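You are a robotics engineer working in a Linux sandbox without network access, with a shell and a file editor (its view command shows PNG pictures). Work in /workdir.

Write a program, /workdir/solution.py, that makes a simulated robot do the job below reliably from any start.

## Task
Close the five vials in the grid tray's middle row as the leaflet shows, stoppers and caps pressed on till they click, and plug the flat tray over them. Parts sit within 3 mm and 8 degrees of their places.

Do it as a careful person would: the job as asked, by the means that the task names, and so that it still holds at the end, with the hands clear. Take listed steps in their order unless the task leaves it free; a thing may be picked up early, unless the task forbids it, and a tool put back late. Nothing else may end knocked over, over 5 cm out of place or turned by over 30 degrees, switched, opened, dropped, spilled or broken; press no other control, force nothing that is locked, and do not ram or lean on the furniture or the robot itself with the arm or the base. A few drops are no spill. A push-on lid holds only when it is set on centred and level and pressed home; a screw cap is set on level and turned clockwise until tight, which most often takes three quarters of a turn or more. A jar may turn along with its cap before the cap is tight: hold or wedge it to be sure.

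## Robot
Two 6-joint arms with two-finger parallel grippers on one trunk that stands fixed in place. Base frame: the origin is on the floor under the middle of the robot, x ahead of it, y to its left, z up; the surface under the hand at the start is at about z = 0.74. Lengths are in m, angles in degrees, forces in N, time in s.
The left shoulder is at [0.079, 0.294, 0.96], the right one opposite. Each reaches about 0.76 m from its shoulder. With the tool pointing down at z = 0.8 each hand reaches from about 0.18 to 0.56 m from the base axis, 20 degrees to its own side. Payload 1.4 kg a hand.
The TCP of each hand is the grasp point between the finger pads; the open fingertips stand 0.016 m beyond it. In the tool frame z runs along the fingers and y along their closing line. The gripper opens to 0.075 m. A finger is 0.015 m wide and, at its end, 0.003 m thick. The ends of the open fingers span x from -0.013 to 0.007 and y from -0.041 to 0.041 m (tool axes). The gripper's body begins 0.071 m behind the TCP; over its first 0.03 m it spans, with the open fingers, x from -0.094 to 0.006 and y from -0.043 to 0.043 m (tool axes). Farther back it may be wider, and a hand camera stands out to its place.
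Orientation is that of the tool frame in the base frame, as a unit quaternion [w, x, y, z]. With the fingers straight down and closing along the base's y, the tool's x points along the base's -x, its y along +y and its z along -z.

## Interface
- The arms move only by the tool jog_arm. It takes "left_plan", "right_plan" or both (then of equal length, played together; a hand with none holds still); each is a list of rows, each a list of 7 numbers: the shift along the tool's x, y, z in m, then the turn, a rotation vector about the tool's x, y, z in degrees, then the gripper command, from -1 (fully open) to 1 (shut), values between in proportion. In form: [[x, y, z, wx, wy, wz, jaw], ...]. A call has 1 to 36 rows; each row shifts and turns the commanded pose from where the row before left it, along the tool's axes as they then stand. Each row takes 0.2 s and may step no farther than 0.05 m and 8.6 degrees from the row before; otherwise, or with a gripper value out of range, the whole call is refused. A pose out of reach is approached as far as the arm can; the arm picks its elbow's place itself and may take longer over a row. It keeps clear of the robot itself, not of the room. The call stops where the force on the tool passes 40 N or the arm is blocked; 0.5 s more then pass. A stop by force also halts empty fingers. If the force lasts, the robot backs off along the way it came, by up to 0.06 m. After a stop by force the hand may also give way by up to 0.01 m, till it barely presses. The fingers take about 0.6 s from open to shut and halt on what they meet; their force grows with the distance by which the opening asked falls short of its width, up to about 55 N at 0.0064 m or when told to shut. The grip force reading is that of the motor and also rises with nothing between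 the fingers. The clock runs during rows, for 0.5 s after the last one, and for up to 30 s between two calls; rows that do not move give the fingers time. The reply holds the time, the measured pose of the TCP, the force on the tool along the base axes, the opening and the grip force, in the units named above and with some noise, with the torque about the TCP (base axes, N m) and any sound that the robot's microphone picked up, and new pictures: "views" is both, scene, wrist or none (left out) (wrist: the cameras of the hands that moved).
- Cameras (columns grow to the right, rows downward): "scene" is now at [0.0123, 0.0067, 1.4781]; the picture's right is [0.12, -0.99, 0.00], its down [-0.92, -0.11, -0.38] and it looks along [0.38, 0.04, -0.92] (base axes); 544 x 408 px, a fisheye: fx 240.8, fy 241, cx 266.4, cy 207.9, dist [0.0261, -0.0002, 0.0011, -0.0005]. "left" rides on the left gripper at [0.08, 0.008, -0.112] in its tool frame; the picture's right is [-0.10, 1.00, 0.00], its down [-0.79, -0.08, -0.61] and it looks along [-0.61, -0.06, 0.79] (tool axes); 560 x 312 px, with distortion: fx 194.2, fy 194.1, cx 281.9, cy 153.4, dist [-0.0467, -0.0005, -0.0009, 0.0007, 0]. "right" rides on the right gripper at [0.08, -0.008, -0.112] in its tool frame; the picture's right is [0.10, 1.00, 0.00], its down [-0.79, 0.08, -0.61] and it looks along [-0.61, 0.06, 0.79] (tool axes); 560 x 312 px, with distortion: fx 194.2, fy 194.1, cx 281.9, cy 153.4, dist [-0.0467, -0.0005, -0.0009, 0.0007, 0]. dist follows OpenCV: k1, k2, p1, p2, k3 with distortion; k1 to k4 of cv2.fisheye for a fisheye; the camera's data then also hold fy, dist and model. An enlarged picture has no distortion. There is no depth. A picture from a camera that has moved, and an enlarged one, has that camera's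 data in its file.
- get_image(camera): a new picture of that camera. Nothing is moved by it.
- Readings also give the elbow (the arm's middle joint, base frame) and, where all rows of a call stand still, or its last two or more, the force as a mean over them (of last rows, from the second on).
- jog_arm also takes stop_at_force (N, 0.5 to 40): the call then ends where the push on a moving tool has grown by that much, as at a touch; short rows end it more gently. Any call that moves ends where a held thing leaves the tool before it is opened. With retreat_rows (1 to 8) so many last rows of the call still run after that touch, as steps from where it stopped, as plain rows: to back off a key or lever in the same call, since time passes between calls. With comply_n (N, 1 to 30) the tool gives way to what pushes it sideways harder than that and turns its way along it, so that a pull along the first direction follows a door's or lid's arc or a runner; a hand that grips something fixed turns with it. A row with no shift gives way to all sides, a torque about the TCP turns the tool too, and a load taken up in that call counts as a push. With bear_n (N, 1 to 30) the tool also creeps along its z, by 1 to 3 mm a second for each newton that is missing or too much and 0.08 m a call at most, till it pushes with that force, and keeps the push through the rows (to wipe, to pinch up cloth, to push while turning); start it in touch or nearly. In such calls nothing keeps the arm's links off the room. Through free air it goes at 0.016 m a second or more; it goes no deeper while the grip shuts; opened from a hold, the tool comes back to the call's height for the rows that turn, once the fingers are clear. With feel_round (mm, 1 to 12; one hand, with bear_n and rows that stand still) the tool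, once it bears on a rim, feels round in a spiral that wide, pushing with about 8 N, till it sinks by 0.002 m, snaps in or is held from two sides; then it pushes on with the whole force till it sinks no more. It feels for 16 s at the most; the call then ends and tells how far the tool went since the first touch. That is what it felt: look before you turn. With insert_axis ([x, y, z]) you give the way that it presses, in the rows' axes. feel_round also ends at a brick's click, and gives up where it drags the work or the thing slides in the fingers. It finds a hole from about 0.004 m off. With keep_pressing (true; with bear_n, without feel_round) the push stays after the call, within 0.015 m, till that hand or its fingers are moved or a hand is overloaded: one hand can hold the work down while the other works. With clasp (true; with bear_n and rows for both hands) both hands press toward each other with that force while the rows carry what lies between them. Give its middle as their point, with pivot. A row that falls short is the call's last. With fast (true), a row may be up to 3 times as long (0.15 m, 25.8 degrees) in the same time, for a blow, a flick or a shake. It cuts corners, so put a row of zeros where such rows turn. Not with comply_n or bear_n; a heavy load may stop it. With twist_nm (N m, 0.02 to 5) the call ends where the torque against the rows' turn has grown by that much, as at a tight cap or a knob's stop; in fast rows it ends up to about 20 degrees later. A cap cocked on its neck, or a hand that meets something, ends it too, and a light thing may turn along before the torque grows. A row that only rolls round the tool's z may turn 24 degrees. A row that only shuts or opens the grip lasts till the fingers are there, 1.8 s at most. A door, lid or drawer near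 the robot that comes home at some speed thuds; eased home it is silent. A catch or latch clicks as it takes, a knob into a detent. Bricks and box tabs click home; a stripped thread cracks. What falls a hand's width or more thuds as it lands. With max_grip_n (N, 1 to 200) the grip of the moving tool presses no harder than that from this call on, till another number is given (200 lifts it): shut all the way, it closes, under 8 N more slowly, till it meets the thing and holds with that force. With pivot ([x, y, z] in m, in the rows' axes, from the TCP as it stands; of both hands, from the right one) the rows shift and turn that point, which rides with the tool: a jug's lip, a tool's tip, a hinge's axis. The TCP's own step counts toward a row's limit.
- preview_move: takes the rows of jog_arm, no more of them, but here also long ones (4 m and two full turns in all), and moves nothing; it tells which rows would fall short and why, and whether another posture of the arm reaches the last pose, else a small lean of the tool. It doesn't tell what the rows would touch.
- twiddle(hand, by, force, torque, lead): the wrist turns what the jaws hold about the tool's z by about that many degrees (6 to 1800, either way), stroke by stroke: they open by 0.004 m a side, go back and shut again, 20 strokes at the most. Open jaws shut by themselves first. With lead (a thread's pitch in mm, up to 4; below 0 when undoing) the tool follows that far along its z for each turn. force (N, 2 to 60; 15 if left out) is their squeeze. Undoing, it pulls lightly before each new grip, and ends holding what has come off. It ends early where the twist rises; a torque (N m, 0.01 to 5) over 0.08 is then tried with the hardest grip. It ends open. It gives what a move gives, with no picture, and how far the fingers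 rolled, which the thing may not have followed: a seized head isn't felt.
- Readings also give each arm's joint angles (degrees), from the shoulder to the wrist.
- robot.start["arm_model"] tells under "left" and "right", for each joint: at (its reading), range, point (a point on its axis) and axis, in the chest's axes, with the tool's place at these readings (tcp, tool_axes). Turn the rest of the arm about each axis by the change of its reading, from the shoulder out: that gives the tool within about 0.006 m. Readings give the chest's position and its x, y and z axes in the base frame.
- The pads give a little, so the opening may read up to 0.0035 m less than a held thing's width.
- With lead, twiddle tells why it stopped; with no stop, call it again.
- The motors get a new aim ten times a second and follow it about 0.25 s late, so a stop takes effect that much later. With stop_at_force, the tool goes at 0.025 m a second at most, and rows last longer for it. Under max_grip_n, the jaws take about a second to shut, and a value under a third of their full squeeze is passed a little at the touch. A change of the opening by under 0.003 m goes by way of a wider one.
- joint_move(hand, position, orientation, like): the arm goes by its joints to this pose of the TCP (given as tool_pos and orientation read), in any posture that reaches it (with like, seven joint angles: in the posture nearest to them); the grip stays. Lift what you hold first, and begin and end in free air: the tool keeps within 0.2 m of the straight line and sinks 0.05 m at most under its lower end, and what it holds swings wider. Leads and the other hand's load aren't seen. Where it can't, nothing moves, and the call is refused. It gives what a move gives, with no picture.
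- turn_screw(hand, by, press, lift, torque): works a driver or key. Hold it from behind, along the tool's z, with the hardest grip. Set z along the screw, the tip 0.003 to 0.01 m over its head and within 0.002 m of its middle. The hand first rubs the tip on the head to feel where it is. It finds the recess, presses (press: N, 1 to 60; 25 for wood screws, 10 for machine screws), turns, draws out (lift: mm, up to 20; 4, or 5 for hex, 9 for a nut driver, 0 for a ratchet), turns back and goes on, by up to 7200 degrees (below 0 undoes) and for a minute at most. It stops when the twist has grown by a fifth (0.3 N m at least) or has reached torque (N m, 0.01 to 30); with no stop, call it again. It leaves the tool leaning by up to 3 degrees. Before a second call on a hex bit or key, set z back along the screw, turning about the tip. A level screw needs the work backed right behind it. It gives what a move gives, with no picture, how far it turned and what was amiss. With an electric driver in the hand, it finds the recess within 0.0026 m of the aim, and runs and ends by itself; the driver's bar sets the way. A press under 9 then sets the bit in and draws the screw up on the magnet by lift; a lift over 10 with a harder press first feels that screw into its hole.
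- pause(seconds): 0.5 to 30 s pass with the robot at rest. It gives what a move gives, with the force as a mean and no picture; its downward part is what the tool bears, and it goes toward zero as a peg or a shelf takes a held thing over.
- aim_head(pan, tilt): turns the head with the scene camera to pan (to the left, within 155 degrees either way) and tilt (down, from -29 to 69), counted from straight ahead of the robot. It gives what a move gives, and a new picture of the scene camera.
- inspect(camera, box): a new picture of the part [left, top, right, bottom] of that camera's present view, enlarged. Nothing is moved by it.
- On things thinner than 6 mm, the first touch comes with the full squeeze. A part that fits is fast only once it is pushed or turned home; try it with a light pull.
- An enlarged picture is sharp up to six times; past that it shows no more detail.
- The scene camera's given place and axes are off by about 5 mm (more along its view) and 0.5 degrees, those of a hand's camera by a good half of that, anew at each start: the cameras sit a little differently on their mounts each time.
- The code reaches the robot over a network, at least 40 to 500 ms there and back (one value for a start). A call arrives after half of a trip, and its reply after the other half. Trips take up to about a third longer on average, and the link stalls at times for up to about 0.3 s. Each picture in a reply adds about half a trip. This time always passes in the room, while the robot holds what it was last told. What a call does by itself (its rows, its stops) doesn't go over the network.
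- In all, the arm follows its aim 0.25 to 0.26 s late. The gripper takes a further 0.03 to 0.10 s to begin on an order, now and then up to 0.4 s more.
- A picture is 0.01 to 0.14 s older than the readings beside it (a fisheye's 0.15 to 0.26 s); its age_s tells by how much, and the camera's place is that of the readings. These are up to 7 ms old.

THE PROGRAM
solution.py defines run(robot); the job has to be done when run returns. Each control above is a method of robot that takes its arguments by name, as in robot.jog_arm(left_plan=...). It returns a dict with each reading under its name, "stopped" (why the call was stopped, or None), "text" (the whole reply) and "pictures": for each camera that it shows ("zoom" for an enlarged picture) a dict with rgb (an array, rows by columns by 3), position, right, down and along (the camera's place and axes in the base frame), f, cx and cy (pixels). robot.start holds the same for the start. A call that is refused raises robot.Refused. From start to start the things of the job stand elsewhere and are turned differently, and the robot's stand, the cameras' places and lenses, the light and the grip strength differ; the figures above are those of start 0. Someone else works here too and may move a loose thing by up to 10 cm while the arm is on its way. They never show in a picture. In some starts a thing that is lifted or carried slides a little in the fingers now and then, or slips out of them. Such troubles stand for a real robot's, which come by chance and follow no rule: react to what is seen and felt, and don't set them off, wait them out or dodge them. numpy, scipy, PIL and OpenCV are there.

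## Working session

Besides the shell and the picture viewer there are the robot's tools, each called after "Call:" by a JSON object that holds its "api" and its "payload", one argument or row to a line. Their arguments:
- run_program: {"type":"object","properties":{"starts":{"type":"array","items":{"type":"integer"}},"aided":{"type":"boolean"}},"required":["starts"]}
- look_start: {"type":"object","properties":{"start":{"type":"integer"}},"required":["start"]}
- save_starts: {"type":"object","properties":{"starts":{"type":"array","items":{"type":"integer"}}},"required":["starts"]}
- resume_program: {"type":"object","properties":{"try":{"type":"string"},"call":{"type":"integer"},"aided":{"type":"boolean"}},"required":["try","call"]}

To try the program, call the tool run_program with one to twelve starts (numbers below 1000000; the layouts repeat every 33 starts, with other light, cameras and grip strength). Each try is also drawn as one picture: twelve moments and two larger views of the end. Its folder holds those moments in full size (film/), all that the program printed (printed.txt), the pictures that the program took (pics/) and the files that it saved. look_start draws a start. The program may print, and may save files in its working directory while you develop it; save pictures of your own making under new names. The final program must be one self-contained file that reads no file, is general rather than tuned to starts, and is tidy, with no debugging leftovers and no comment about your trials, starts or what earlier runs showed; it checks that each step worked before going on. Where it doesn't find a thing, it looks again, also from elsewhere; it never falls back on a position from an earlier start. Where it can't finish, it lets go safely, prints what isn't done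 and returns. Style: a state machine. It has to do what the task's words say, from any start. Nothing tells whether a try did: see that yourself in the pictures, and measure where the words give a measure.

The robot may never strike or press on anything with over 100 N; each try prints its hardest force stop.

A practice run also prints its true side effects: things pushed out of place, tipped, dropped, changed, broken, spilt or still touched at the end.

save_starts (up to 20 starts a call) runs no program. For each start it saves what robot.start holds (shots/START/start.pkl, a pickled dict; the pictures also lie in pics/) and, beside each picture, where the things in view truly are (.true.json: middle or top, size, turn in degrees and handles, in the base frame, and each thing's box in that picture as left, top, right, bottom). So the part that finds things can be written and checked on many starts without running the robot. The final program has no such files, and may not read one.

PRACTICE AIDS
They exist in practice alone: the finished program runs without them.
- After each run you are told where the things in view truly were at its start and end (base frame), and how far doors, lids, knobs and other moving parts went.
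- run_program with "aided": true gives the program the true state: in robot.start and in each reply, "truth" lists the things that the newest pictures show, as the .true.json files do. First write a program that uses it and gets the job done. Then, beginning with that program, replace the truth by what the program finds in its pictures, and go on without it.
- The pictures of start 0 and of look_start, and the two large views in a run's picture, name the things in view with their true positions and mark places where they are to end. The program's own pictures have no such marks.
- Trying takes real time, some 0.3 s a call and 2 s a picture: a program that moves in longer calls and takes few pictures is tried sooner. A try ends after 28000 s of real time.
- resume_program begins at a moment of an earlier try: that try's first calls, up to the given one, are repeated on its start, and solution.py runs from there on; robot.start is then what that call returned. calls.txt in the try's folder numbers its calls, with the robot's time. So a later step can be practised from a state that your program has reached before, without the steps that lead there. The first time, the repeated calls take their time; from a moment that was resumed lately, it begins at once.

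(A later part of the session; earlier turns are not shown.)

```bash
cd /workdir && cat src/30_arm.py src/40_planning.py
```

```text
# ---------------------------------------------------------------- arms

SHOULDER, UPPER_ARM, FOREARM, WRIST = 0.02 * X, 0.264 * Z, 0.245 * X + 0.06 * Z, 0.074 * X
LINKS = ((Z, SHOULDER), (Y, UPPER_ARM), (Y, FOREARM), (Y, WRIST), (Z, 0 * X), (X, 0 * X))
FLANGE = spun(Y, np.pi / 2) @ Pose([0.044, 0, 0.1663])
LOWEST_ANGLES = np.array([-135, -12, -60, -83, -72, -112]) * DEG
HIGHEST_ANGLES = np.array([135, 110, 62, 83, 72, 112]) * DEG
STIFFNESS = np.array([80, 100, 100, 10, 10, 10])
MOST_FRICTION = np.array([20, 20, 11])
NO_LOAD = np.zeros((0, 4))


def link_frames(angles):
    """The frames at the ends of an arm's links, from its base."""
    steps = (spun(axis, angle) @ Pose(link) for (axis, link), angle in zip(LINKS, np.moveaxis(angles, -1, 0)))
    return list(itertools.accumulate(steps, Pose.__matmul__))


def joint_angles(tool):
    """The angles, elbow up, for a tool pose given from the arm's base; out of reach the arm comes out straight."""
    wrist = tool @ FLANGE.inverse
    swing = bearing(wrist.p)
    wrist = spun(Z, -swing) @ wrist
    R = wrist.R
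    pitch, roll = np.arctan2(-R[..., 2, 0], R[..., 0, 0]), np.arctan2(-R[..., 1, 2], R[..., 1, 1])
    span = wrist.p - SHOULDER - spun(Y, pitch)(WRIST)
    upper, fore = norm(UPPER_ARM), norm(FOREARM)
    bend = np.arccos(np.clip((norm(span) ** 2 - upper ** 2 - fore ** 2) / (2 * upper * fore), -1, 1))
    shoulder = np.arctan2(span[..., 0], span[..., 2]) - np.arctan2(fore * np.sin(bend), upper + fore * np.cos(bend))
    elbow = bend - np.arctan2(FOREARM[0], FOREARM[2])
    return np.stack([swing, shoulder, elbow, pitch - shoulder - elbow, np.arcsin(R[..., 1, 0].clip(-1, 1)), roll], -1)


def slack(angles):
    """How far the joints are from the nearest end of their ranges."""
    return np.minimum(angles - LOWEST_ANGLES, HIGHEST_ANGLES - angles).min(-1)


def rows_between(start, goal, jaw, pace):
    shift, spin = goal.p - start.p, turn_of(start.R.T @ goal.R)
    count = int(np.ceil(max(1, norm(shift) / pace, norm(spin) / min(8 * DEG, 5 * pace))))
    return [[*map(float, shift @ start.R @ turn(spin * i / count) / count), *map(float, spin / count / DEG), jaw]
            for i in range(count)]


class Kinematics:
    """Where the tool truly is at the angles that the motors read.

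    The errors are: the joints' zeros, their sag, a shift and turn at the tool, and those of the head camera's frame.
    """
    SPREAD = np.r_[np.array([1.2, 1.5, 1.5, 3, 2, 3, 0.6, 0.6, 0.6, 0.4, 0.5]) * DEG,
                   [0.7 * MM] * 3, [0.3 * DEG] * 3, 8 * MM, 8 * MM, 2 * MM, 0.4 * DEG]
    USUAL_SAG = np.array([0.4, 0.3, 0.6, 0.9, 0.5]) * DEG

    def __init__(self, base, errors=0 * SPREAD):
        self.errors = errors
        self.base = spun(Z, errors[20]) @ Pose(base) + errors[17:20]
        self.tip = Pose().stepped(errors[11:17])

    def bend(self, angles):
        _, upper, elbow, wrist, yaw, _ = np.moveaxis(angles, -1, 0)
        fore, pitch = np.cos(upper + elbow - 0.24), upper + elbow + wrist
        k = self.errors[6:11] + self.USUAL_SAG
        return self.errors[:6] + np.stack([0 * yaw, k[0] * np.sin(upper) + k[1] * fore, k[2] * fore,
                                           k[3] * np.cos(pitch) * np.cos(yaw), -k[4] * np.sin(pitch) * np.sin(yaw),
                                           0 * yaw], -1)

    def tool(self, angles):
        return self.base @ link_frames(angles + self.bend(angles))[-1] @ FLANGE @ self.tip

    def solve(self, tool):
        bent = joint_angles(self.base.inverse @ tool @ self.tip.inverse)
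        return bent - self.bend(bent - self.bend(bent))

    def balls(self, angles, hand):
        """The balls of a hand, and some for the forearm, at each row of angles."""
        _, elbow, wrist, _, _, last = link_frames(angles + self.bend(angles))
        forearm = self.base(np.linspace(wrist.p, elbow.p, 6, axis=1)[:, :3])
        return np.concatenate([placed(self.base @ last @ FLANGE @ self.tip, hand),
                               np.insert(forearm, 3, 42 * MM, axis=2)], 1)


class Arm:
    """One arm, moved in true poses: a model fitted to its camera's pictures corrects the readings."""

    def __init__(self, robot, side):
        self.robot, self.side = robot, side
        joints = np.array(robot.start["arm_model"][side]["point"]) + robot.start["chest position"]
        self.base = np.r_[joints[0, :2], joints[1, 2]]
        self.model = Kinematics(self.base)
        self.sightings, self.calibrated, self.snapped = [], False, False
        self.take(robot.start)
        self.aim, self.asked_opening = self.read, self.opening
        self.lens = robot.start["pictures"][side]
        self.given_mount = self.mount = self.read.inverse @ View(self.lens).pose
        outward = np.sign(self.base[1])
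        self.park = leaning(65 * DEG * outward, 10 * DEG) + self.base + [0.1, 0.25 * outward, 0.04]

    def take(self, reply):
        w, x, y, z = reply[self.side + "_orientation"]
        self.read = Pose(reply[self.side + "_tool_pos"], Rotation.from_quat([x, y, z, w]).as_matrix())
        self.opening = reply[self.side + "_gripper_width"]
        self.force = np.array(reply.get(self.side + "_mean force", reply[self.side + "_ft_force"]))
        for sound in re.findall("snap|click|pop", str(reply.get("heard"))):
            self.snapped = sound != "pop"
        self.reply = reply

    @property
    def angles(self):
        return joint_angles(self.read + -self.base)

    @property
    def pose(self):
        return self.model.tool(self.angles)

    def reading(self, angles):
        return link_frames(angles)[-1] @ FLANGE + self.base

    def angles_for(self, tool):
        angles = self.model.solve(tool)
        if slack(angles) < -5 * DEG:
            raise Trouble(f"the {self.side} arm cannot reach that far")
        return angles

    def learn(self, landmark, seen):
        """Refits the model, given where a landmark is and where it now seems to be."""
        self.sightings.append((self.angles, self.pose.inverse @ seen))
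        angles, from_tool = zip(*self.sightings)
        angles, from_tool = np.array(angles), Pose.stack(from_tool)
        weight = np.r_[[1 / MM] * 3, [4 / DEG] * 3]

        def misses(errors):
            return ((Kinematics(self.base, errors).tool(angles) @ from_tool).step_to(landmark) * weight).ravel()

        errors = self.model.errors
        for scale in (5.0, 1.2):
            errors = robust_fit(misses, errors, Kinematics.SPREAD * scale, scale)
        if norm(misses(errors).reshape(-1, 6)[:, :3]).max() > 10 or norm(errors[17:19]) > 30 * MM:
            raise Trouble(f"the {self.side} hand's views of the grid tray do not agree")
        self.model = Kinematics(self.base, errors)

    def drive(self, legs, rest=0, **options):
        """Takes the commanded pose through pairs of an aim and a pace, and then stands still for `rest` rows."""
        jaw, rows = float(np.clip(1 - 2 * self.asked_opening / FULLY_OPEN, -1, 1)), []
        for aim, pace in legs:
            rows += rows_between(self.aim, aim, jaw, pace)
            self.aim = aim
        rows += [[0, 0, 0, 0, 0, 0, jaw]] * rest
        for first in range(0, len(rows), 36):
            self.take(self.robot.jog_arm(**{self.side + "_plan": rows[first:first + 36]}, **options))
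            if self.reply["stopped"] or "out of reach" in self.reply["text"]:
                self.aim = self.read
                raise Trouble(f"the {self.side} arm stopped short ({self.reply['stopped'] or 'out of reach'})")

    def follow(self, route, rest=0):
        """Moves through free air along pairs of joint angles and a pace."""
        self.drive([(self.reading(angles), pace) for angles, pace in route], rest)
        self.aim = self.aim.stepped(0.3 * self.aim.step_to(self.read))

    def nudge(self, step, pace=6 * MM, rest=1):
        """Adds a shift, or a shift and a turn, to the commanded pose."""
        self.drive([(self.aim.stepped(np.r_[step, np.zeros(6 - len(step))]), pace)], rest)

    def step_at(self, point, shift, spin):
        """The step of the tool that shifts a point of it, and turns it about that point."""
        return np.r_[shift - np.cross(spin, self.pose.R @ point), spin]

    def slide(self, goal, pace=8 * MM, rest=1):
        """Moves straight to a pose near by."""
        self.nudge(self.read.step_to(self.reading(self.angles_for(goal))), pace, rest)

    def settle(self, goal, within, point=np.zeros(3), tries=6, turn_within=1.2 * DEG):
        """Corrects for the joints' friction till a point of the tool is where it would be at `goal`, or the hand is held up."""
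        for _ in range(tries):
            miss, spin = goal(point) - self.pose(point), self.pose.step_to(goal)[3:]
            if norm(miss / within) < 1 and norm(spin) < turn_within:
                break
            self.nudge(self.step_at(point, 0.7 * miss, 0.5 * spin))
            if norm(self.force / MOST_FRICTION) > 1:
                self.relax()
                break

    def give(self, point, force):
        """The step of the commanded pose by which the soft joints press a point of the tool with that force."""
        moved = self.reading(self.angles + 1e-5 * np.eye(6))
        torques = (moved(point) - self.read(point)) @ force / 1e-5
        return torques / STIFFNESS @ self.read.step_to(moved) / 1e-5

    def relax(self, rest=0):
        self.drive([(self.read, 12 * MM)], rest)

    def grip(self, opening, force=200):
        self.asked_opening = min(opening, FULLY_OPEN)
        self.drive([], 3, max_grip_n=force)

    def body(self, tool, opening, load=NO_LOAD):
        """The hand, its load and the forearm, as a thing in the other arm's way."""
        balls = self.model.balls(self.model.solve(tool[None]), np.r_[hand_balls(opening) + [0, 0, 0, 6 * MM], load])
        return Thing(Cloud(balls[0]), Pose())

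    def hide_in(self, view):
        ring, frames = circle(12) @ view.pose.R.T, self.model.base @ Pose.stack(link_frames(self.angles))
        for *centre, radius in placed(self.pose, hand_balls(self.opening)):
            view.mask(centre + ring * (radius + 10 * MM))
        for link in (frames.p[:2], [*frames.p[1:3], frames[2](-FOREARM * X)], frames.p[2:4]):
            view.mask(np.concatenate([corner + ring * 56 * MM for corner in link]))

    def as_view(self, picture):
        view = View(picture)
        self.read = view.pose @ self.given_mount.inverse
        view.tool = self.pose
        view.pose = view.tool @ self.mount
        for slab in finger_slabs(self.opening, 0.8 * MM):
            view.mask(view.tool(slab))
        return view

    def look(self):
        return self.as_view(self.robot.get_image(camera=self.side)["pictures"][self.side])

    def enlarge(self, point, radius):
        box = View(self.lens, self.pose @ self.mount).box_around(point, radius)
        return self.robot.inspect(camera=self.side, box=box)["pictures"]["zoom"]

    def look_at(self, point, radius):
        return self.as_view(self.enlarge(point, radius))

    def find_mount(self):
        """Finds where the camera sits from a picture of the open fingertips."""
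        view = View(self.enlarge(self.pose(Z * 8 * MM), 32 * MM), self.given_mount)
        match = best_of(match_edges(view, darkness(view.rgb), fingertips_outline, Pose(shift * MM * X),
                                    [0.02] * 3 + [0.5 * DEG] * 3, (6 * MM, 3 * MM, MM, 0, 0), 0.12) for shift in (0, 4, -4))
        if match.share > 0.6:
            self.mount = match.pose.inverse @ self.given_mount
        return match.share > 0.6


# ---------------------------------------------------------------- routes and grips

ROOMY = 60 * MM
GRAZE = 5 * MM
HOVER = 55 * MM


def clearance(balls, things, most=ROOMY):
    """The least gap, up to `most`, between each set of balls and the things."""
    centres, radii = balls[..., :3], balls[..., 3]
    low, high = (centres - radii[..., None]).min(1) - most, (centres + radii[..., None]).max(1) + most
    gaps = np.full(len(balls), most)
    for shape, pose in things:
        corners = pose(shape.points)
        near = ((low < corners.max(0)) & (high > corners.min(0))).all(1)
        gaps[near] = np.minimum(gaps[near], (shape.distance(pose.inverse(centres[near])) - radii[near]).min(1))
    return gaps


def headroom(balls):
    return (balls[..., 2] - balls[..., 3]).min(1) - TABLE


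def raised(arm, angles, level):
    """The angles that have the tool at least at that level, and no nearer the arm's base than need be."""
    tool = arm.model.tool(angles)
    pulls = np.outer(np.r_[0:0.2:0.015, 0:-0.1:-0.02], unit((arm.base - tool.p) * [1, 1, 0]))
    options = arm.model.solve(tool + pulls + Z * max(level - tool.p[2], 0))
    return next(iter(options[slack(options) >= min(slack(angles) - 1e-3, 0)]), angles)


def find_route(arm, goal, things, hand, margin):
    """The lowest way to `goal` that keeps `margin` from all things but near its ends, else the one that is least tight."""
    ends, routes = (arm.angles, arm.angles_for(goal)), []
    levels = TABLE + np.array([0, 0.09, 0.12, 0.15, 0.19, 0.25, 0.33])
    detours = ((0, 0), (0.3, 0), (0, 0.05), (0, -0.05), (0.6, 0))
    for (lift, swing), level, inward in itertools.product(detours, levels, (0, 0.25)):
        first, last = (raised(arm, end + [swing, 0, 0, 0, 0, 0], level) for end in ends)
        middles = np.linspace(first, last, 5)[1:4] if lift else np.array([first + last]) / 2
        middles = (middles + [0, -inward - lift, inward, 0, 0, 0]).clip(LOWEST_ANGLES, HIGHEST_ANGLES)
        corners = np.array([ends[0], first, *(raised(arm, middle, level) for middle in middles), last, ends[1]])
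        angles = np.concatenate([np.linspace(a, b, 2 + int(abs(b - a).max() / DEG)) for a, b in zip(corners, corners[1:])])
        balls = arm.model.balls(angles, hand)
        way = np.r_[0, np.cumsum(norm(np.diff(balls[..., :3], axis=0)).max(1))]
        gaps = np.minimum(clearance(balls, things), headroom(balls))
        wanted = np.minimum(margin, np.minimum(gaps[0] + 0.2 * way, gaps[-1] + 0.2 * (way[-1] - way)))
        routes.append(((wanted - gaps).max(), angles, way, gaps))
        if routes[-1][0] < 2 * MM:
            break
    _, angles, way, gaps = min(routes, key=lambda route: route[0])
    if gaps.min() < min(0, gaps[0], gaps[-1]) - 2 * MM:
        raise Trouble(f"there is no free way for the {arm.side} arm")
    paces = np.clip(0.55 * minimum_filter1d(gaps, 7), 7 * MM, 30 * MM)
    rows = np.r_[0, np.cumsum(np.diff(way) / paces[1:])]
    marks = np.linspace(0, rows[-1], 2 + int(rows[-1]))[1:]
    return [(each, 45 * MM) for each in np.stack([np.interp(marks, rows, joint) for joint in angles.T], 1)]


def travel(arm, goal, things, load=NO_LOAD, margin=22 * MM, rest=2):
    hand = np.r_[hand_balls(max(arm.opening, arm.asked_opening)), load]
    arm.follow(find_route(arm, goal, things, hand, margin), rest)


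def parking_pose(arm, things, load):
    """The pose nearest the arm's own place, out of the head's sight, in which its load touches nothing."""
    out, roll = combinations([0, 0.05, 0.1], both_ways(90 * DEG, 15 * DEG))
    tools = arm.park @ spun(Z, roll) + np.outer(out, unit(arm.park.p - arm.base))
    return tools[clearance(placed(tools, load), things).argmax()]


def lookouts(arm, points, things, margin, random):
    """Joint angles, of many kinds, at which the hand is in free air and its camera has most of the points in sight."""
    count, middle = 4000, points.mean(0)
    heading, pitch, roll = random.uniform([-50, 0, -75], [50, 70, 75], (count, 3)).T * DEG
    tools = leaning(bearing(middle - arm.base) + heading, pitch) @ spun(Z, roll)
    tools += middle - (tools @ arm.mount @ Pose(random.uniform([-0.08, -0.09, 0.16], [0.08, 0.02, 0.3], (count, 3)))).p
    angles = arm.model.solve(tools)
    tools, angles = tools[slack(angles) > 5 * DEG], angles[slack(angles) > 5 * DEG]
    view = View(arm.lens, arm.mount)
    for slab in finger_slabs(FULLY_OPEN, MM):
        view.mask(slab)
    balls = arm.model.balls(angles, hand_balls(FULLY_OPEN))
    return angles[(view.shows(view.project(tools.inverse(points))).mean(1) > 0.8)
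                  & (unit(tools(arm.mount.p) - middle)[:, 2] > 0.45)
                  & (np.minimum(clearance(balls, things), headroom(balls)) >= margin)]


def is_hidden(arm, tools, targets, things):
    """For each pose of the tool, whether the things hide its target from the hand's camera."""
    sight = np.linspace(tools(arm.mount.p), targets, 20, axis=1)[:, 2:-2]
    return clearance(np.insert(sight, 3, 4 * MM, axis=2), things, MM) < 0


def awkwardness(arm, tools, targets, opening, things):
    """Grows as the joints near their ends, as the hand nears the things, and where these hide the targets;
    infinite where a pose cannot be taken."""
    costs, hand = np.full(len(tools), np.inf), hand_balls(opening)
    angles = arm.model.solve(tools)
    able = np.flatnonzero(slack(angles) > 0)
    balls = arm.model.balls(angles[able], hand)
    able, balls = able[headroom(balls) > 0], balls[headroom(balls) > 0]
    gaps = np.minimum(clearance(balls, things, 25 * MM), headroom(balls[:, np.flatnonzero(hand[:, 2] < -30 * MM)]))
    able, gaps = able[gaps > -GRAZE], gaps[gaps > -GRAZE]
    costs[able] = (6 * np.exp(-gaps / (5 * MM)) + 12 * (gaps < 0) + 3 * np.exp(-slack(angles[able]) / (8 * DEG))
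                   + 8 * is_hidden(arm, tools[able], targets[able], things))
    return costs


def pressing_pose(arm, tip, target, things):
    """An easy pose, not far from the present one, that has the tip of the closed fingers at the target."""
    tools = leaning(*combinations(np.arange(-120, 121, 5) * DEG, np.arange(10, 51, 2.5) * DEG)) @ Pose(-tip) + target
    costs = awkwardness(arm, tools, tools.p, 0, things) + 6 * norm(arm.pose.step_to(tools)[:, 3:])
    costs[slack(arm.model.solve(tools + Z * -30 * MM)) < 0] = np.inf
    if not np.isfinite(costs.min()):
        raise Trouble(f"the {arm.side} arm cannot press there")
    return tools[costs.argmin()]


# A pose of a part, and where that is. For each arm and grip: the cost, and the best of the part's like poses.
Stop = namedtuple("Stop", "place costs parts")
# Who takes the part, from where and how; then where it goes: to a seat, given by its number, or to one of two others.
Plan = namedtuple("Plan", "cost arm part grip target place")
ON_TABLE, IN_THE_AIR = "table", "air"
NO_PLAN = Plan(np.inf, None, None, None, None, None)


class Planner:
    """Chooses arm and grip for parts of one kind; where no single grip will do, by way of the table or the other hand."""
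    EASY = 7.0

    def __init__(self, scene, kind, seats, arms, troubles, regrips):
        self.scene, self.kind, self.seats, self.arms, self.grips = scene, kind, seats, arms, kind.grips
        self.random = np.random.default_rng(troubles + 100 * (regrips // 3))
        self.noise, self.regrip_cost = 0.5 * troubles, 3.0 + regrips

    def stop(self, pose, things, place=ON_TABLE, allowed=True):
        grips, parts = self.grips, pose @ self.kind.turns
        tools = parts[None] @ grips.poses[:, None]
        tips, way_out = tools(FINGER_TIP * Z), self.kind.way_out(tools, grips.exits[:, None])
        costs = np.where(allowed, self.noise * self.random.random((len(self.arms), len(grips.poses), len(parts))), np.inf)
        lifted = tools + Z * {ON_TABLE: 40 * MM, IN_THE_AIR: 0}.get(place, HOVER - self.kind.home)
        for arm, own in zip(self.arms, costs):
            own[slack(arm.model.solve(lifted)) < -2 * DEG] = np.inf
            for each, width in itertools.product((tools, tools + way_out), np.unique(grips.widths)):
                some = np.isfinite(own) & (grips.widths == width)[:, None]
                own[some] += awkwardness(arm, each[some], tips[some], width + FINGER_PLAY, things) / 2
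        return Stop(place, costs.min(2), parts[costs.argmin(2)])

    def seat_stops(self):
        poses = self.scene.tray @ Pose(HOLES + Z * self.kind.home)
        return [self.stop(poses[seat], self.scene.without(poses.p[seat]), seat) for seat in self.seats]

    def offer(self, arm, part, grip, things):
        """The stop at which the other arm takes the part from this one."""
        body = arm.body(part @ grip.poses, grip.widths + FINGER_PLAY)
        return self.stop(part, things + [body], IN_THE_AIR, [[[each is not arm]] for each in self.arms])

    def leg(self, take, give, onward=0.0):
        """The best plan in which one arm keeps one grip."""
        costs = take.costs + self.grips.costs + give.costs + onward
        best = arm, grip = np.unravel_index(costs.argmin(), costs.shape)
        return Plan(costs[best], self.arms[arm], take.parts[best], self.grips.only(grip), give.parts[best], give.place)

    def free_places(self, things, tilts):
        """Random poses in which the part could lie on the table; for the cover, also poses on its stand."""
        count, chart, rests = 3000, self.scene.map, Pose.stack([self.kind.resting(tilt) for tilt in tilts])
        poses = spun(Z, self.random.uniform(0, 2 * np.pi, count)) @ rests[self.random.integers(len(rests), size=count)]
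        poses += self.random.uniform([0.25, -0.4, TABLE], [0.62, 0.4, TABLE], (count, 3))
        balls = placed(poses, self.kind.shape.balls)
        on_table = chart.value(cv2.erode(chart.top, np.ones((61, 61))), balls[..., :3] * [1, 1, 0] + Z * TABLE).all(1)
        stands = [pose @ COVER_ON_STAND for shape, pose in things if shape is STAND and self.kind is COVERS]
        return [*poses[on_table][clearance(balls[on_table], things, 20 * MM) >= 20 * MM][:60],
                *(pose @ Pose(X * self.random.uniform(-15, 15) * MM) for pose in stands)]

    def hand_overs(self, take, onward, things):
        """Plans that hold the cover out for the other hand, in random poses between the arms."""
        for *middle, yaw, roll in self.random.uniform([0.33, -0.1, 0.88, 0, 0], [0.5, 0.1, 0.98, 7, 7], (60, 5)):
            pose = spun(Z, yaw) @ spun(X, roll) @ Pose(-SLAB.centre) + middle
            plan = self.leg(take, self.stop(pose, things, IN_THE_AIR, np.isfinite(take.costs)[..., None]))
            if np.isfinite(plan.cost) and clearance(placed(pose[None], COVER.balls), things) > 40 * MM:
                offer = self.offer(plan.arm, plan.target, plan.grip, things)
                yield plan._replace(cost=plan.cost + self.regrip_cost + (offer.costs + self.grips.costs + onward).min())

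    def first_leg(self, plan, take, give, things):
        """The given plan or, if that is awkward and they are better, the first of several legs."""
        stops = []
        for patience in range(5):
            if plan.cost < self.EASY + 2.5 * patience:
                break
            tilts = self.kind.rests if patience > 1 and np.isinf(plan.cost) else self.kind.rests[:-1]
            stops += [self.stop(pose, things) for pose in self.free_places(things, tilts)]
            costs, onward = np.reshape([stop.costs for stop in stops], (-1, *give.costs.shape)), give.costs
            for _ in range(3):
                values = (costs + self.grips.costs + onward).min((1, 2), initial=100) + self.regrip_cost
                onward = np.minimum(onward, (costs + values[:, None, None]).min(0, initial=np.inf))
            others = self.hand_overs(take, onward, things) if self.kind is COVERS else ()
            plan = min([plan, *map(partial(self.leg, take), stops, values), *others], key=lambda each: each.cost)
        if not np.isfinite(plan.cost):
            raise Trouble(f"no way is found to move the {self.kind.name}")
        return plan

    def fetch(self, parts):
        """The next move, given the loose parts' poses."""
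        takes, gives = [self.stop(pose, self.scene.without(pose.p)) for pose in parts], self.seat_stops()
        plans = [[self.leg(take, give) for give in gives] for take in takes]
        costs = np.array([[plan.cost for plan in row] for row in plans]).clip(0, 2 * self.EASY)
        costs += [[min(take.costs.min(), 20) / 100] for take in takes]
        part, seat = min(zip(*linear_sum_assignment(costs)), key=costs.__getitem__)
        return self.first_leg(plans[part][seat], takes[part], gives[seat], self.scene.without(parts[part].p))

    def take_over(self, arm, grip):
        """The other arm's move with the part that this one holds out."""
        take, give = self.offer(arm, arm.pose @ grip.poses.inverse, grip, self.scene.things), self.seat_stops()[0]
        return self.first_leg(self.leg(take, give), take, give, self.scene.things)

    def put_away(self, arm, grip, may_keep):
        """The way to a new grip on the part that the arm holds or, if that is very awkward, to a seat in the old one."""
        self.grips += grip.only(None)
        give = self.seat_stops()[0]
        take = Stop(None, np.full(give.costs.shape, np.inf), give.parts)
        take.costs[self.arms.index(arm), -1] = 0
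        return self.first_leg(self.leg(take, give, 12 if may_keep else np.inf), take, give, self.scene.things)
```

```bash
cd /workdir && cat src/20_models.py src/25_kinds.py
```

```text
# ---------------------------------------------------------------- shapes

STOPPER = Shape(Block((5.5, 0), (6.1, 0.7), (6.1, 8.9)), Block((9.35, 8.9), (9.35, 12.2), (8.75, 12.8)))
CAP = Shape(Block((12.6, 0), (12.6, 12.6), (11.6, 13.7)))
CAP_MOUTH = Shape(Block((10.3, 0), (10.3, 0.1)))
VIAL = Shape(Block((11, 0), (12.4, 1.5), (12.4, 32), (11.5, 35.5), (8, 40)), Block((8, 40), (8, 44)),
             Block((9.5, 44), (10, 44.5), (10, 47.3), (9.3, 48)), pace=MM)
VIAL_LIP = Shape(VIAL.blocks[-1])
CLOSED_VIAL = Shape(Block((13, 0), (13, 40)))
CLOSED_ROW = Shape(Block((14, 0), (14, 40), half=(88, 0)))
POWDER = Shape(Block((10.4, 1.5), (11.2, 2.5), (11.2, 13.2)), pace=MM)

POSTS = [Shape(Block((2.2, 0), (2.8, 0.6), (2.8, 10.3), at=(x, 0)), Block((6, 10.3), (6, 52.4), at=(x, 0)), pace=2 * MM)
         for x in (-122, 122)]
SLAB = Block((4.6, 52.3), (8.1, 53.8), (9.6, 57.3), (9.6, 65.7), (8.6, 68), (6.3, 69), half=(127.2, 17.5))
COVER = Shape(SLAB, *POSTS[0].blocks, *POSTS[1].blocks, pace=3 * MM)
HOLLOW = Shape(Block((4, 66.2), (4, 66.4), half=(126, 16.6)), pace=4 * MM)
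PIN_LENGTH = 10.3 * MM

STAND = Shape(Block((0.5, 0), (0.5, 2), half=(90, 40)),
              *(Block((0.5, 2), (0.5, 57), half=(3.5, 34.5), at=(x, 0)) for x in (-75.5, 75.5)), pace=4 * MM)
COVER_ON_STAND = Pose(4.7 * MM * Z)
LEAFLET = Shape(Block((1, 0), (1, 305), half=(1, 213)), pace=8 * MM)
LEAFLET_LEAN = spun(Y, 30.5 * DEG)
TRUNK = Shape(Block((20, 0), (20, 1020), half=(115, 340)), Block((40, 0), (40, 1600), half=(120, 110)))

TRAY = Shape(Block((8, -28), (8, 0), half=(129, 56)))
TRAY_HALF = np.array([137, 64]) * MM
TRAY_TOP = TABLE + 28 * MM
HOLE_PITCH = 44 * MM
HOLE_RADIUS = 13 * MM
HOLES = np.array([[i * HOLE_PITCH, j * 38 * MM, 0] for j in (0, -1, 1) for i in range(-2, 3)])
SOCKETS = np.array([[-122, 0, 0], [122, 0, 0]]) * MM


def cover_outline(eye):
    """The silhouette, and the darker posts where they stand before the slab."""
    parts = [COVER.outline(eye)]
    for points, normals in (post.outline(eye) for post in POSTS if eye[2] < SLAB.centre[2]):
        before = SLAB.beside(points, eye) < 0
        parts.append((points[before], -normals[before]))
    return joined(parts)


def hollow_cover_outline(eye):
    """The silhouette and, from above, the edge of the hollow."""
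    return joined([shape.outline(eye) for shape in (COVER, HOLLOW) if shape is COVER or eye[2] > COVER.height + 20 * MM])


def straight_edge(a, b, count):
    return np.linspace(a, b, count + 2)[1:-1]


def across_sight(points, tangents, outward, eye):
    """Normals of edges that are square to the line of sight, on the side of `outward`."""
    normals = unit(np.cross(points - eye, tangents))
    return normals * np.sign((normals * outward).sum(-1))[:, None]


def tray_outline(eye):
    """Edges of the grid tray's top face; the normals point from white to dark."""
    out = np.tile(circle(16), (len(HOLES), 1))
    bore = np.repeat(HOLES, 16, 0) + out * HOLE_RADIUS
    chamfer_seen = ((eye - bore) * (Z - out)).sum(1) > 0
    points, normals = [bore + np.where(chamfer_seen[:, None], -Z, out) * MM], [-out]
    for axis, side in itertools.product((0, 1), (-1, 1)):
        normal, along = np.eye(3)[axis] * side, np.eye(3)[1 - axis] * (TRAY_HALF[1 - axis] - 8 * MM)
        middle = normal * (TRAY_HALF[axis] - 0.3 * MM) - Z * 0.3 * MM
        points.append(straight_edge(middle - along, middle + along, 12 + 14 * axis))
        normals.append(np.tile(normal, (len(points[-1]), 1)))
    points, normals = np.concatenate(points), np.concatenate(normals)
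    return points, across_sight(points, np.cross(Z, normals), normals, eye)


# ---------------------------------------------------------------- the hand, in the tool's frame

FULLY_OPEN = 75 * MM
FINGER_PLAY = 14 * MM
FINGER_TIP = 16 * MM
FINGER_FLAT = 6.5 * MM
FINGER_EDGE = np.array([[-21.6, 0, -4], [-9.4, 0, 11], [-4.5, 0, 16],
                        [6.3, 1.2, 16], [6.3, 2.8, 16], [6.5, 4.2, 7], [6.5, 6.2, -4]]) * MM


def finger_flare(back):
    """The x of a finger's flared edge, `back` behind its tip."""
    return np.interp(back, np.array([0, 36, 62, 90]) * MM, np.array([-4.5, -35, -82, -94]) * MM)


def finger_thickness(back):
    return np.interp(back, np.array([0, 33, 66, 90]) * MM, np.array([2.8, 9, 30, 30]) * MM)


def finger_section(opening, side, back, margin=0.0, count=2):
    return np.stack(combinations(np.linspace(finger_flare(back) - margin, FINGER_FLAT + margin, count),
                                 side * (opening / 2 + np.array([-margin, finger_thickness(back) + margin])),
                                 [FINGER_TIP - back]), -1)


def finger_slabs(opening, margin):
    """Corners of the convex pieces of both fingers."""
    backs = np.array([0, 33, 48, 62, 88]) * MM - margin
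    return [np.concatenate([finger_section(opening, side, back, margin) for back in pair])
            for side in (-1, 1) for pair in zip(backs, backs[1:])]


def fingertips_outline(eye):
    parts = []
    for side in (-1, 1):
        corners, out = (FINGER_EDGE + Y * FULLY_OPEN / 2) * [1, side, 1], Y * side
        for first, count, outward in ((0, 20, -out), (1, 12, -out), (3, 6, Z), (4, 14, out), (5, 14, out)):
            a, b = corners[first:first + 2]
            points = straight_edge(a, b, count)
            parts.append((points, across_sight(points, b - a, outward, eye)))
    return joined(parts)


def hand_balls(opening):
    """Balls that stand for the hand; they grow toward the wrist, whose place is less sure."""
    fingers = [finger_section(opening, side, back * MM, count=2 + back // 20)
               for side in (-1, 1) for back in (0, 7, 14, 22, 32, 42, 52, 64, 86)]
    body = np.stack(combinations(np.linspace(-94, 6, 4), np.linspace(-48, 48, 4), [-71, -101]), -1) * MM
    motors = [[-44, 0, z, 36] for z in (-120, -150, -180)]
    stalk = [[x, 0, -122, 10] for x in (10, 30, 50, 70)]
    camera = [[88 + x, y, z - 122, 5.5] for x, z in ((7, 1), (-1, 7), (-7, -1), (1, -7)) for y in (-12, 12)]
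    balls = np.r_[np.pad(np.concatenate(fingers + [body]), ((0, 0), (0, 1))), np.array(motors + stalk + camera) * MM]
    balls[:, 3] += MM + 0.025 * norm(balls[:, :3] - Z * FINGER_TIP)
    return balls


def pad_point(pitch, depth):
    """The middle of a leaning pad's level section, `depth` above its lowest corner."""
    pad = np.concatenate([finger_section(0, 0, back, count=60) for back in np.arange(0, 30, 0.25) * MM])
    height = leaning(0, pitch)(pad)[:, 2]
    return pad[abs(height - height.min() - depth) < 0.2 * MM].mean(0)


# ---------------------------------------------------------------- the parts and their grips

Thing = namedtuple("Thing", "shape pose")


class Grips(namedtuple("Grips", "poses widths costs exits")):
    """Arrays: the tool's poses in the part's frame, the widths between the pads, how unwelcome each grip is,
    and the shifts, in the tool's frame, that take the open fingers off the part."""

    @staticmethod
    def of(poses, width, costs, way_off=0 * X):
        return Grips(poses, np.full(len(poses), width), np.zeros(len(poses)) + costs, way_off @ poses.R)

    def only(self, index):
        return Grips(*(each[index] for each in self))

    def __add__(self, other):
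        return Grips(Pose.stack([self.poses, other.poses]), *joined([self[1:], other[1:]]))


def pinching(heading, pitch, depth):
    """Leaning poses of the tool whose pads reach `depth` below the origin."""
    pitches, index = np.unique(np.clip(wrap(pitch, np.pi), -30 * DEG, 50 * DEG), return_inverse=True)
    return leaning(heading, pitch) @ Pose(-np.array([pad_point(each, depth) for each in pitches])[index])


def round_grips(width, height, depth):
    """Grips across a round part, at every slant to its axis; at some 25 degrees the camera shows it best."""
    slants = np.r_[-180:180:5, 42.5, 47.5] * DEG
    costs = np.interp(slants / DEG, [-10, 0, 15, 25, 35, 50, 55], [4, 1.6, 0.25, 0, 0.1, 0.5, 5])
    return Grips.of(pinching(0, slants, depth * MM) + Z * height * MM, width * MM, costs)


def cover_grips():
    """Grips on the rim, as one holds a plate, and across the cover, from either face."""
    along, depth, angle, roll = combinations(np.arange(-99, 100, 11) * MM, np.array([11, 15]) * MM,
                                             np.arange(20, 161, 10) * DEG, [-np.pi / 2, np.pi / 2])
    tips = np.c_[along, depth - 27 * MM, np.full(len(along), SLAB.centre[2])]
    grips = Grips.of(leaning(angle, np.pi / 2) @ spun(Z, roll) @ Pose([-MM, 0, -FINGER_TIP]) + tips, 16.5 * MM,
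                     1.5 + (along / (70 * MM)) ** 2 + 0.5 * (depth < 13 * MM), -35 * MM * Y)
    along, pitch = combinations(np.arange(-75, 76, 15) * MM, np.arange(-30, 61, 5) * DEG)
    for face, depth in ((Pose(), 10 * MM), (spun(X, np.pi), 5 * MM)):
        grips += Grips.of(face @ pinching(0, pitch, depth) + (SLAB.centre + np.outer(along, X)), 54 * MM,
                          (along / (40 * MM)) ** 2, face(35 * MM * Z))
    grips = grips.only(grips.poses.inverse(COVER.points)[..., 2].min(1) > -0.13)
    for width in np.unique(grips.widths):
        hand, some = hand_balls(width + FINGER_PLAY), grips.widths == width
        gaps = COVER.distance(grips.poses[some](hand[:, :3])) - hand[:, 3]
        grips.costs[some] += np.where(gaps.min(1) > 0, 3 * np.exp(-gaps[:, hand[:, 2] < -0.07].min(1) / (5 * MM)), np.inf)
    return grips.only(np.isfinite(grips.costs))


@dataclass(eq=False)
class Kind:
    """What the program knows of one kind of part. Heights are those of its foot over the tray's top."""
    name: str
    shape: Shape
    grips: Grips
    feature: object           # gives the picture values that fall across its outline
    contrast: float           # by at least this much
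    entry: float              # the height at which it first meets its seat
    home: float               # the height at which it is home
    leeway: float             # how far short of home it is surely in its seat
    rests: tuple              # the tilts, in degrees, at which it rests; it is put down at the last only in need
    details: tuple = ()       # shapes whose outlines show within its own
    hollows: tuple = ()       # and the darker ones that do so from below
    clicks: bool = False
    feet: tuple = ((0, 0, 0),)
    symmetry: int = 36
    squeeze: float = 30
    precision: float = 0.9 * MM

    @property
    def turns(self):
        return spun(Z, np.arange(self.symmetry) * 2 * np.pi / self.symmetry)

    def outline(self, eye, above=-np.inf):
        hollows = [shape.outline(eye) for shape in self.hollows if eye[2] < 0]
        points, normals = joined([shape.outline(eye) for shape in (self.shape, *self.details)]
                                 + [(points, -normals) for points, normals in hollows])
        return points[points[:, 2] > above], normals[points[:, 2] > above]

    def resting(self, tilt):
        """The part's pose on a surface at the origin, its middle over it."""
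        pose = spun(X, tilt * DEG) @ Pose(-self.shape.centre)
        return pose + Z * -pose(self.shape.points)[:, 2].min()

    def way_out(self, tools, exits):
        """The shift that takes open fingers clear of the part: straight up, where the grip has no exit of its own."""
        return (tools.R @ exits[..., None])[..., 0] + Z * (4 * MM if exits.any() else self.shape.height / 2 + 18 * MM)


VIALS = Kind("vial", VIAL, round_grips(24.8, 28.5, 7), colours, 0.03,
             entry=0, home=-16 * MM, leeway=5 * MM, rests=(0, 92), details=(VIAL_LIP, POWDER))
STOPPERS = Kind("stopper", STOPPER, round_grips(19, 11, 5), darkness, 0.05,
                entry=32 * MM, home=23 * MM, leeway=6.5 * MM, rests=(0, 69, 180), clicks=True)
CAPS = Kind("cap", CAP, round_grips(25.7, 9, 5.5), blueness, 0.06,
            entry=36 * MM, home=25.7 * MM, leeway=2.5 * MM, rests=(0, 90, 180), hollows=(CAP_MOUTH,), clicks=True)
COVERS = Kind("cover", COVER, cover_grips(), colours, 0.05,
              entry=0, home=-PIN_LENGTH, leeway=4.5 * MM, rests=(64, 90, 180, 0), feet=tuple(SOCKETS),
              symmetry=2, squeeze=200, precision=1.5 * MM)
SMALL_PARTS = (VIALS, STOPPERS, CAPS)
```

```bash
cd /workdir/dev && export OMP_NUM_THREADS=1 OPENBLAS_NUM_THREADS=1; cat tl.py; cat pr.py; cat trace.py; python3 tl.py 032_start22 262 290
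```

```text
"""tl.py RUN a b [name]: calls with openings, forces and the truth of a thing"""
from env import *
L=load_log('runs/'+sys.argv[1]); nm=sys.argv[4] if len(sys.argv)>4 else 'cover tray'
for i in range(int(sys.argv[2]),int(sys.argv[3])+1):
    n,k,r=L[i]; t=[x for x in (r.get('truth') or []) if x['name'].endswith(nm)]
    s=next((h for h in ('left','right') if h+'_plan' in k),None)
    o=[i,n,k.get('camera','')]
    if s: o+=[s,len(k[s+'_plan']),'t %.0f'%r['t'],np.array(r[s+'_tool_pos'])*1e3,'w %.1f'%(r[s+'_gripper_width']*1e3),'g %.0f'%r[s+'_gripper_force'],np.array(r[s+'_ft_force']),r.get('heard',''),r['stopped'] or '']
    print(*o,*[(np.round(np.array(x['centre'])*1e3).tolist(),x.get('tilt'),x['yaw']) for x in t[:1]])
"""pr.py RUN a b [width]: printed lines between two calls"""
import sys,re
n=0
for l in open(f'/workdir/runs/{sys.argv[1]}/printed.txt'):
    if m:=re.match(r'\s*#(\d+)',l): n=int(m[1])
    if int(sys.argv[2])<=n<=int(sys.argv[3]) and l.strip(): print(re.sub(' +',' ',l.rstrip())[:int((sys.argv[4:]+[330])[0])])
import time as _t
_J=[None]; _R=[None]; _C={}; _T=[]
def _truth(name,near):
    r=_R[0].last_truth or []
    c=[t for t in r if t['name'].endswith(name)]
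    return min(c,key=lambda t:norm(np.array(t['centre'])-near),default=None)
_me=match_edges; _M=[]
def match_edges(view,image,outline,guess,*a,**k):
    m=_me(view,image,outline,guess,*a,**k); f=sys._getframe(1)
    _M.append((view,outline,guess,m,view.pose,np.packbits(view.clear))); _M[:]=[max(_M,key=lambda e:e[3].merit)]
    return m
def _sight(name):
    f=globals()[name]
    def g(*a,**k):
        _M.clear(); who=sys._getframe(1); r=None
        while who.f_code.co_name.upper() not in State.__members__ and who.f_back: who=who.f_back
        try: r=f(*a,**k); return r
        finally:
            if _M:
                view,outline,guess,m,cam,clear=max(_M,key=lambda e:e[3].merit); _M.clear()
                guess=next(x for x in a if isinstance(x,Pose)); guess=a[0].pose@guess if name=='sight_held' else guess; d=guess.step_to(m.pose); t=''
                if name=='sight_cover' and (t:=_truth('cover tray',guess.p)): t=(m.pose(COVER.centre)-t['centre'])*1e3,t.get('tilt'),'%.1f'%wrap(bearing(m.pose.R[:,0])/DEG-t['yaw'],180)
                print(f'    #{_R[0].n} {name.split("_")[1]}',d[:3]*1e3,d[3:]/DEG,'tilt %.1f'%(m.pose.tilt/DEG),round(m.share,2),m.count,*(t or ()))
                tool=view.tool or Pose(); eye=m.pose.inverse(cam.p)
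                _R[0].note('match',dict(n=_R[0].n,cam=(cam.p,cam.R),tool=(tool.p,tool.R),guess=(guess.p,guess.R),pose=(m.pose.p,m.pose.R),share=m.share,who=who.f_code.co_name,fn=name,kind=_J[0].kind.name,pts=m.pose(drawn(view,outline,m.pose)[0]),clear=clear,tray=_J[0].tray and (_J[0].tray.p,_J[0].tray.R)))
    globals()[name]=g
for _n in ('sight_tray','sight_resting','sight_held','sight_seated','sight_cover','follow_tray','fit_any_rest'): _sight(_n)
def _wrap(name):
    f=getattr(Job,name)
    def g(self,*a,**k):
        print(f'#{_R[0].n} t={max(x.reply["t"] for x in self.arms):.0f} {name.upper()} {self.kind.name} {self.stacks}',flush=True)
        if name in ('survey','choose','pick','hand_over','align','recover','carry','set_down','press'): _save(self,f'job_{_R[0].n}_{name}.pkl')
        _C[name]=_C.get(name,0)+1
        try: r=f(self,*a,**k)
        except Exception as t:
            _T.append(f'#{_R[0].n} {name}: {t!r}'[:110].replace('Trouble',''))
            if not isinstance(t,Trouble): import traceback; traceback.print_exc(file=sys.stdout)
            raise
        if (name in ('choose','hand_over') and r is not State.SEARCH or r is State.PICK) and self.plan.arm:
            p=self.plan; print('   plan',p.arm.side,'seat',p.place,'cost %.1f'%p.cost,'part',p.part.p*1e3,'tilt %.0f'%(p.part.tilt/DEG),'slant %.0f'%(180-p.grip.poses.tilt/DEG),p.grip.poses.p*1e3,(p.arm.model.solve(p.part@p.grip.poses)/DEG).round(),(p.arm.model.solve(p.target@p.grip.poses)/DEG).round())
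        if name=='survey': print('   seen',[len(self.scene.loose(k)) for k in (*SMALL_PARTS,COVERS)],'tray',self.scene.tray.p*1e3,'%.1f'%(bearing(self.scene.tray.R[:,0])/DEG))
        if name=='calibrate': A=[x for x in self.arms if x.calibrated][-1]; print('   errors',A.model.errors[:11]/DEG,A.model.errors[17:20]*1e3,'mount',(A.mount.p-A.given_mount.p)*1e3)
        return r
    setattr(Job,name,g)
for _s in State:
    if _s is not State.DONE: _wrap(_s.name.lower())
_learn=Arm.learn
def _l(self,p,q):
    before=norm(q.p-p.p); f=self.pose.inverse@q; _learn(self,p,q); print('   learn %.1f %.1f'%(before*1e3,norm((self.pose@f).p-p.p)*1e3))
Arm.learn=_l
_lower=lower
def lower(arm,goal,point,*a,**k):
    target=goal(point)
    n=arm.drive; out=[]; R0=arm.pose; F=spun(Z,bearing(target-arm.pose(arm.mount.p))).R
    def nn(legs,*a,**k):
        tag='W' if len(legs)>1 else 'P' if norm(arm.aim.step_to(legs[0][0])[3:5])>1e-6 else ''
        n(legs,*a,**k); d=(arm.pose(point)-target)@F*1e3; out.append(tag+'(%.1f %.1f %.1f|%.0f%s)'%(*d,arm.force[2],' '+arm.reply['heard'] if 'heard' in arm.reply else ''))
    arm.drive=nn
    try: return _lower(arm,goal,point,*a,**k)
    finally: del arm.drive; print('    lower',*out,'turn %.1f'%(norm(R0.step_to(arm.pose)[3:])/DEG),'w %.1f'%(arm.opening*1e3))
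_SING={n:v for n,v in list(globals().items()) if isinstance(v,(Kind,Shape))}
def _save(job,path):
    import gzip
    class P(pickle.Pickler):
        def persistent_id(s,o):
            if o is _R[0]: return 'robot'
            if isinstance(o,TableMap): return ('map',{k:(v.astype('uint8') if k=='rgb' else v) for k,v in o.__dict__.items() if k in ('size','focal','centre','model','dist','pose','top','tool')})
            if isinstance(o,(Kind,Shape)): return next((n for n,v in _SING.items() if v is o),None)
            if isinstance(o,type) and globals().get(o.__name__) is o: return o.__name__
    with gzip.open(path,'wb',1) as f: P(f).dump(job)
def _load(path):
    import gzip
    class U(pickle.Unpickler):
        def persistent_load(s,i):
            if isinstance(i,tuple): m=TableMap.__new__(TableMap); m.__dict__.update(i[1]); return m
            return _R[0] if i=='robot' else globals()[i]
    with gzip.open(path,'rb') as f: return U(f).load()
def setup(job): return State.SURVEY
RESUME=None
def run(robot):
    _R[0]=robot=Rec(robot)
    if RESUME:
        import glob; run_,n,name=RESUME; _J[0]=_load(f'/workdir/runs/{run_}/job_{n}_{name}.pkl'); setup(_J[0]); st=State[name.upper()]
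    else: _J[0]=Job(robot); st=setup(_J[0])
    _J[0].run(st); print(' '*3000+'\nEND',_J[0].stacks,_J[0].covered,{k:v for k,v in _C.items() if k in ('pick','hand_over','insert','press','set_down','search')},*_T[:8],sep='; ')
262 get_image left
263 jog_arm  left 2 t 409 [555.7 -23.6 804. ] w 24.0 g 28 [-8.   5.3  0. ]  
264 jog_arm  left 2 t 410 [555.1 -23.3 803.5] w 24.0 g 27 [ 2.5 -2.   0. ]  
265 jog_arm  left 2 t 412 [553.7 -22.7 802.7] w 24.0 g 28 [-2.4  1.5 -1.2]  
266 jog_arm  left 2 t 413 [553.1 -21.6 802.6] w 24.0 g 27 [-6.6  4.7 -1.3]  
267 jog_arm  left 2 t 414 [554.3 -22.2 805.1] w 24.0 g 28 [-9.4  6.4  0.5]  
268 inspect left
269 get_image left
270 jog_arm  left 1 t 416 [555.4 -22.5 803.9] w 24.0 g 28 [-10.8   7.4   1.1]  
271 jog_arm  left 1 t 417 [555.3 -21.8 803.5] w 24.0 g 27 [-1.1  0.9  3. ]  
272 jog_arm  left 1 t 418 [554.1 -20.3 800.7] w 24.0 g 28 [-1.4  0.   2.8]  
273 jog_arm  left 1 t 419 [554.  -19.7 799. ] w 24.0 g 28 [-13.4   6.6   4.8]  
274 jog_arm  left 1 t 420 [555.  -20.2 798.5] w 24.0 g 28 [-13.1   7.8   6.9]  
275 jog_arm  left 1 t 421 [554.7 -20.5 797.8] w 24.0 g 28 [-12.5   7.6   7.7]  
276 jog_arm  left 1 t 422 [554.7 -20.  787.4] w 24.0 g 27 [-12.3   7.7   0. ]  
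277 jog_arm  left 1 t 423 [555.8 -20.4 786.5] w 24.0 g 28 [-12.3   7.4   1.3]  
278 jog_arm  left 1 t 424 [555.9 -20.4 784.9] w 24.0 g 28 [-13.5   7.7   3.1]  
279 jog_arm  left 1 t 425 [555.7 -20.6 784.5] w 24.0 g 28 [-13.    8.6   4.6]  
280 jog_arm  left 1 t 426 [555.4 -20.8 784.1] w 24.0 g 28 [-11.2   6.7   6.4]  
281 jog_arm  left 1 t 427 [556.  -21.1 783.5] w 24.0 g 27 [-10.8   6.6   7.5]  
282 jog_arm  left 1 t 428 [556.7 -21.4 782.7] w 24.0 g 28 [ 0.2 -1.7 13.1]  
283 inspect left
284 get_image left
285 jog_arm  left 4 t 430 [558.5 -23.5 782.6] w 38.1 g 0 [-9.   5.5  1.3]  stopped in row 2 (left hand): the force on the tool passed its limit at 40 N (the readings are from after the stop); the commanded pose is now the measured one
286 jog_arm  left 1 t 431 [558.  -22.8 782.1] w 35.2 g 0 [-9.6  6.4  0.7]  
287 jog_arm  left 7 t 434 [555.7 -22.1 805.6] w 35.2 g 0 [ 1.8 -0.1 -3.1]  
288 jog_arm  left 2 t 435 [555.7 -22.1 805.8] w 35.2 g 0 [ 2.3 -1.2 -2.9]  
289 get_image left
290 inspect left
```

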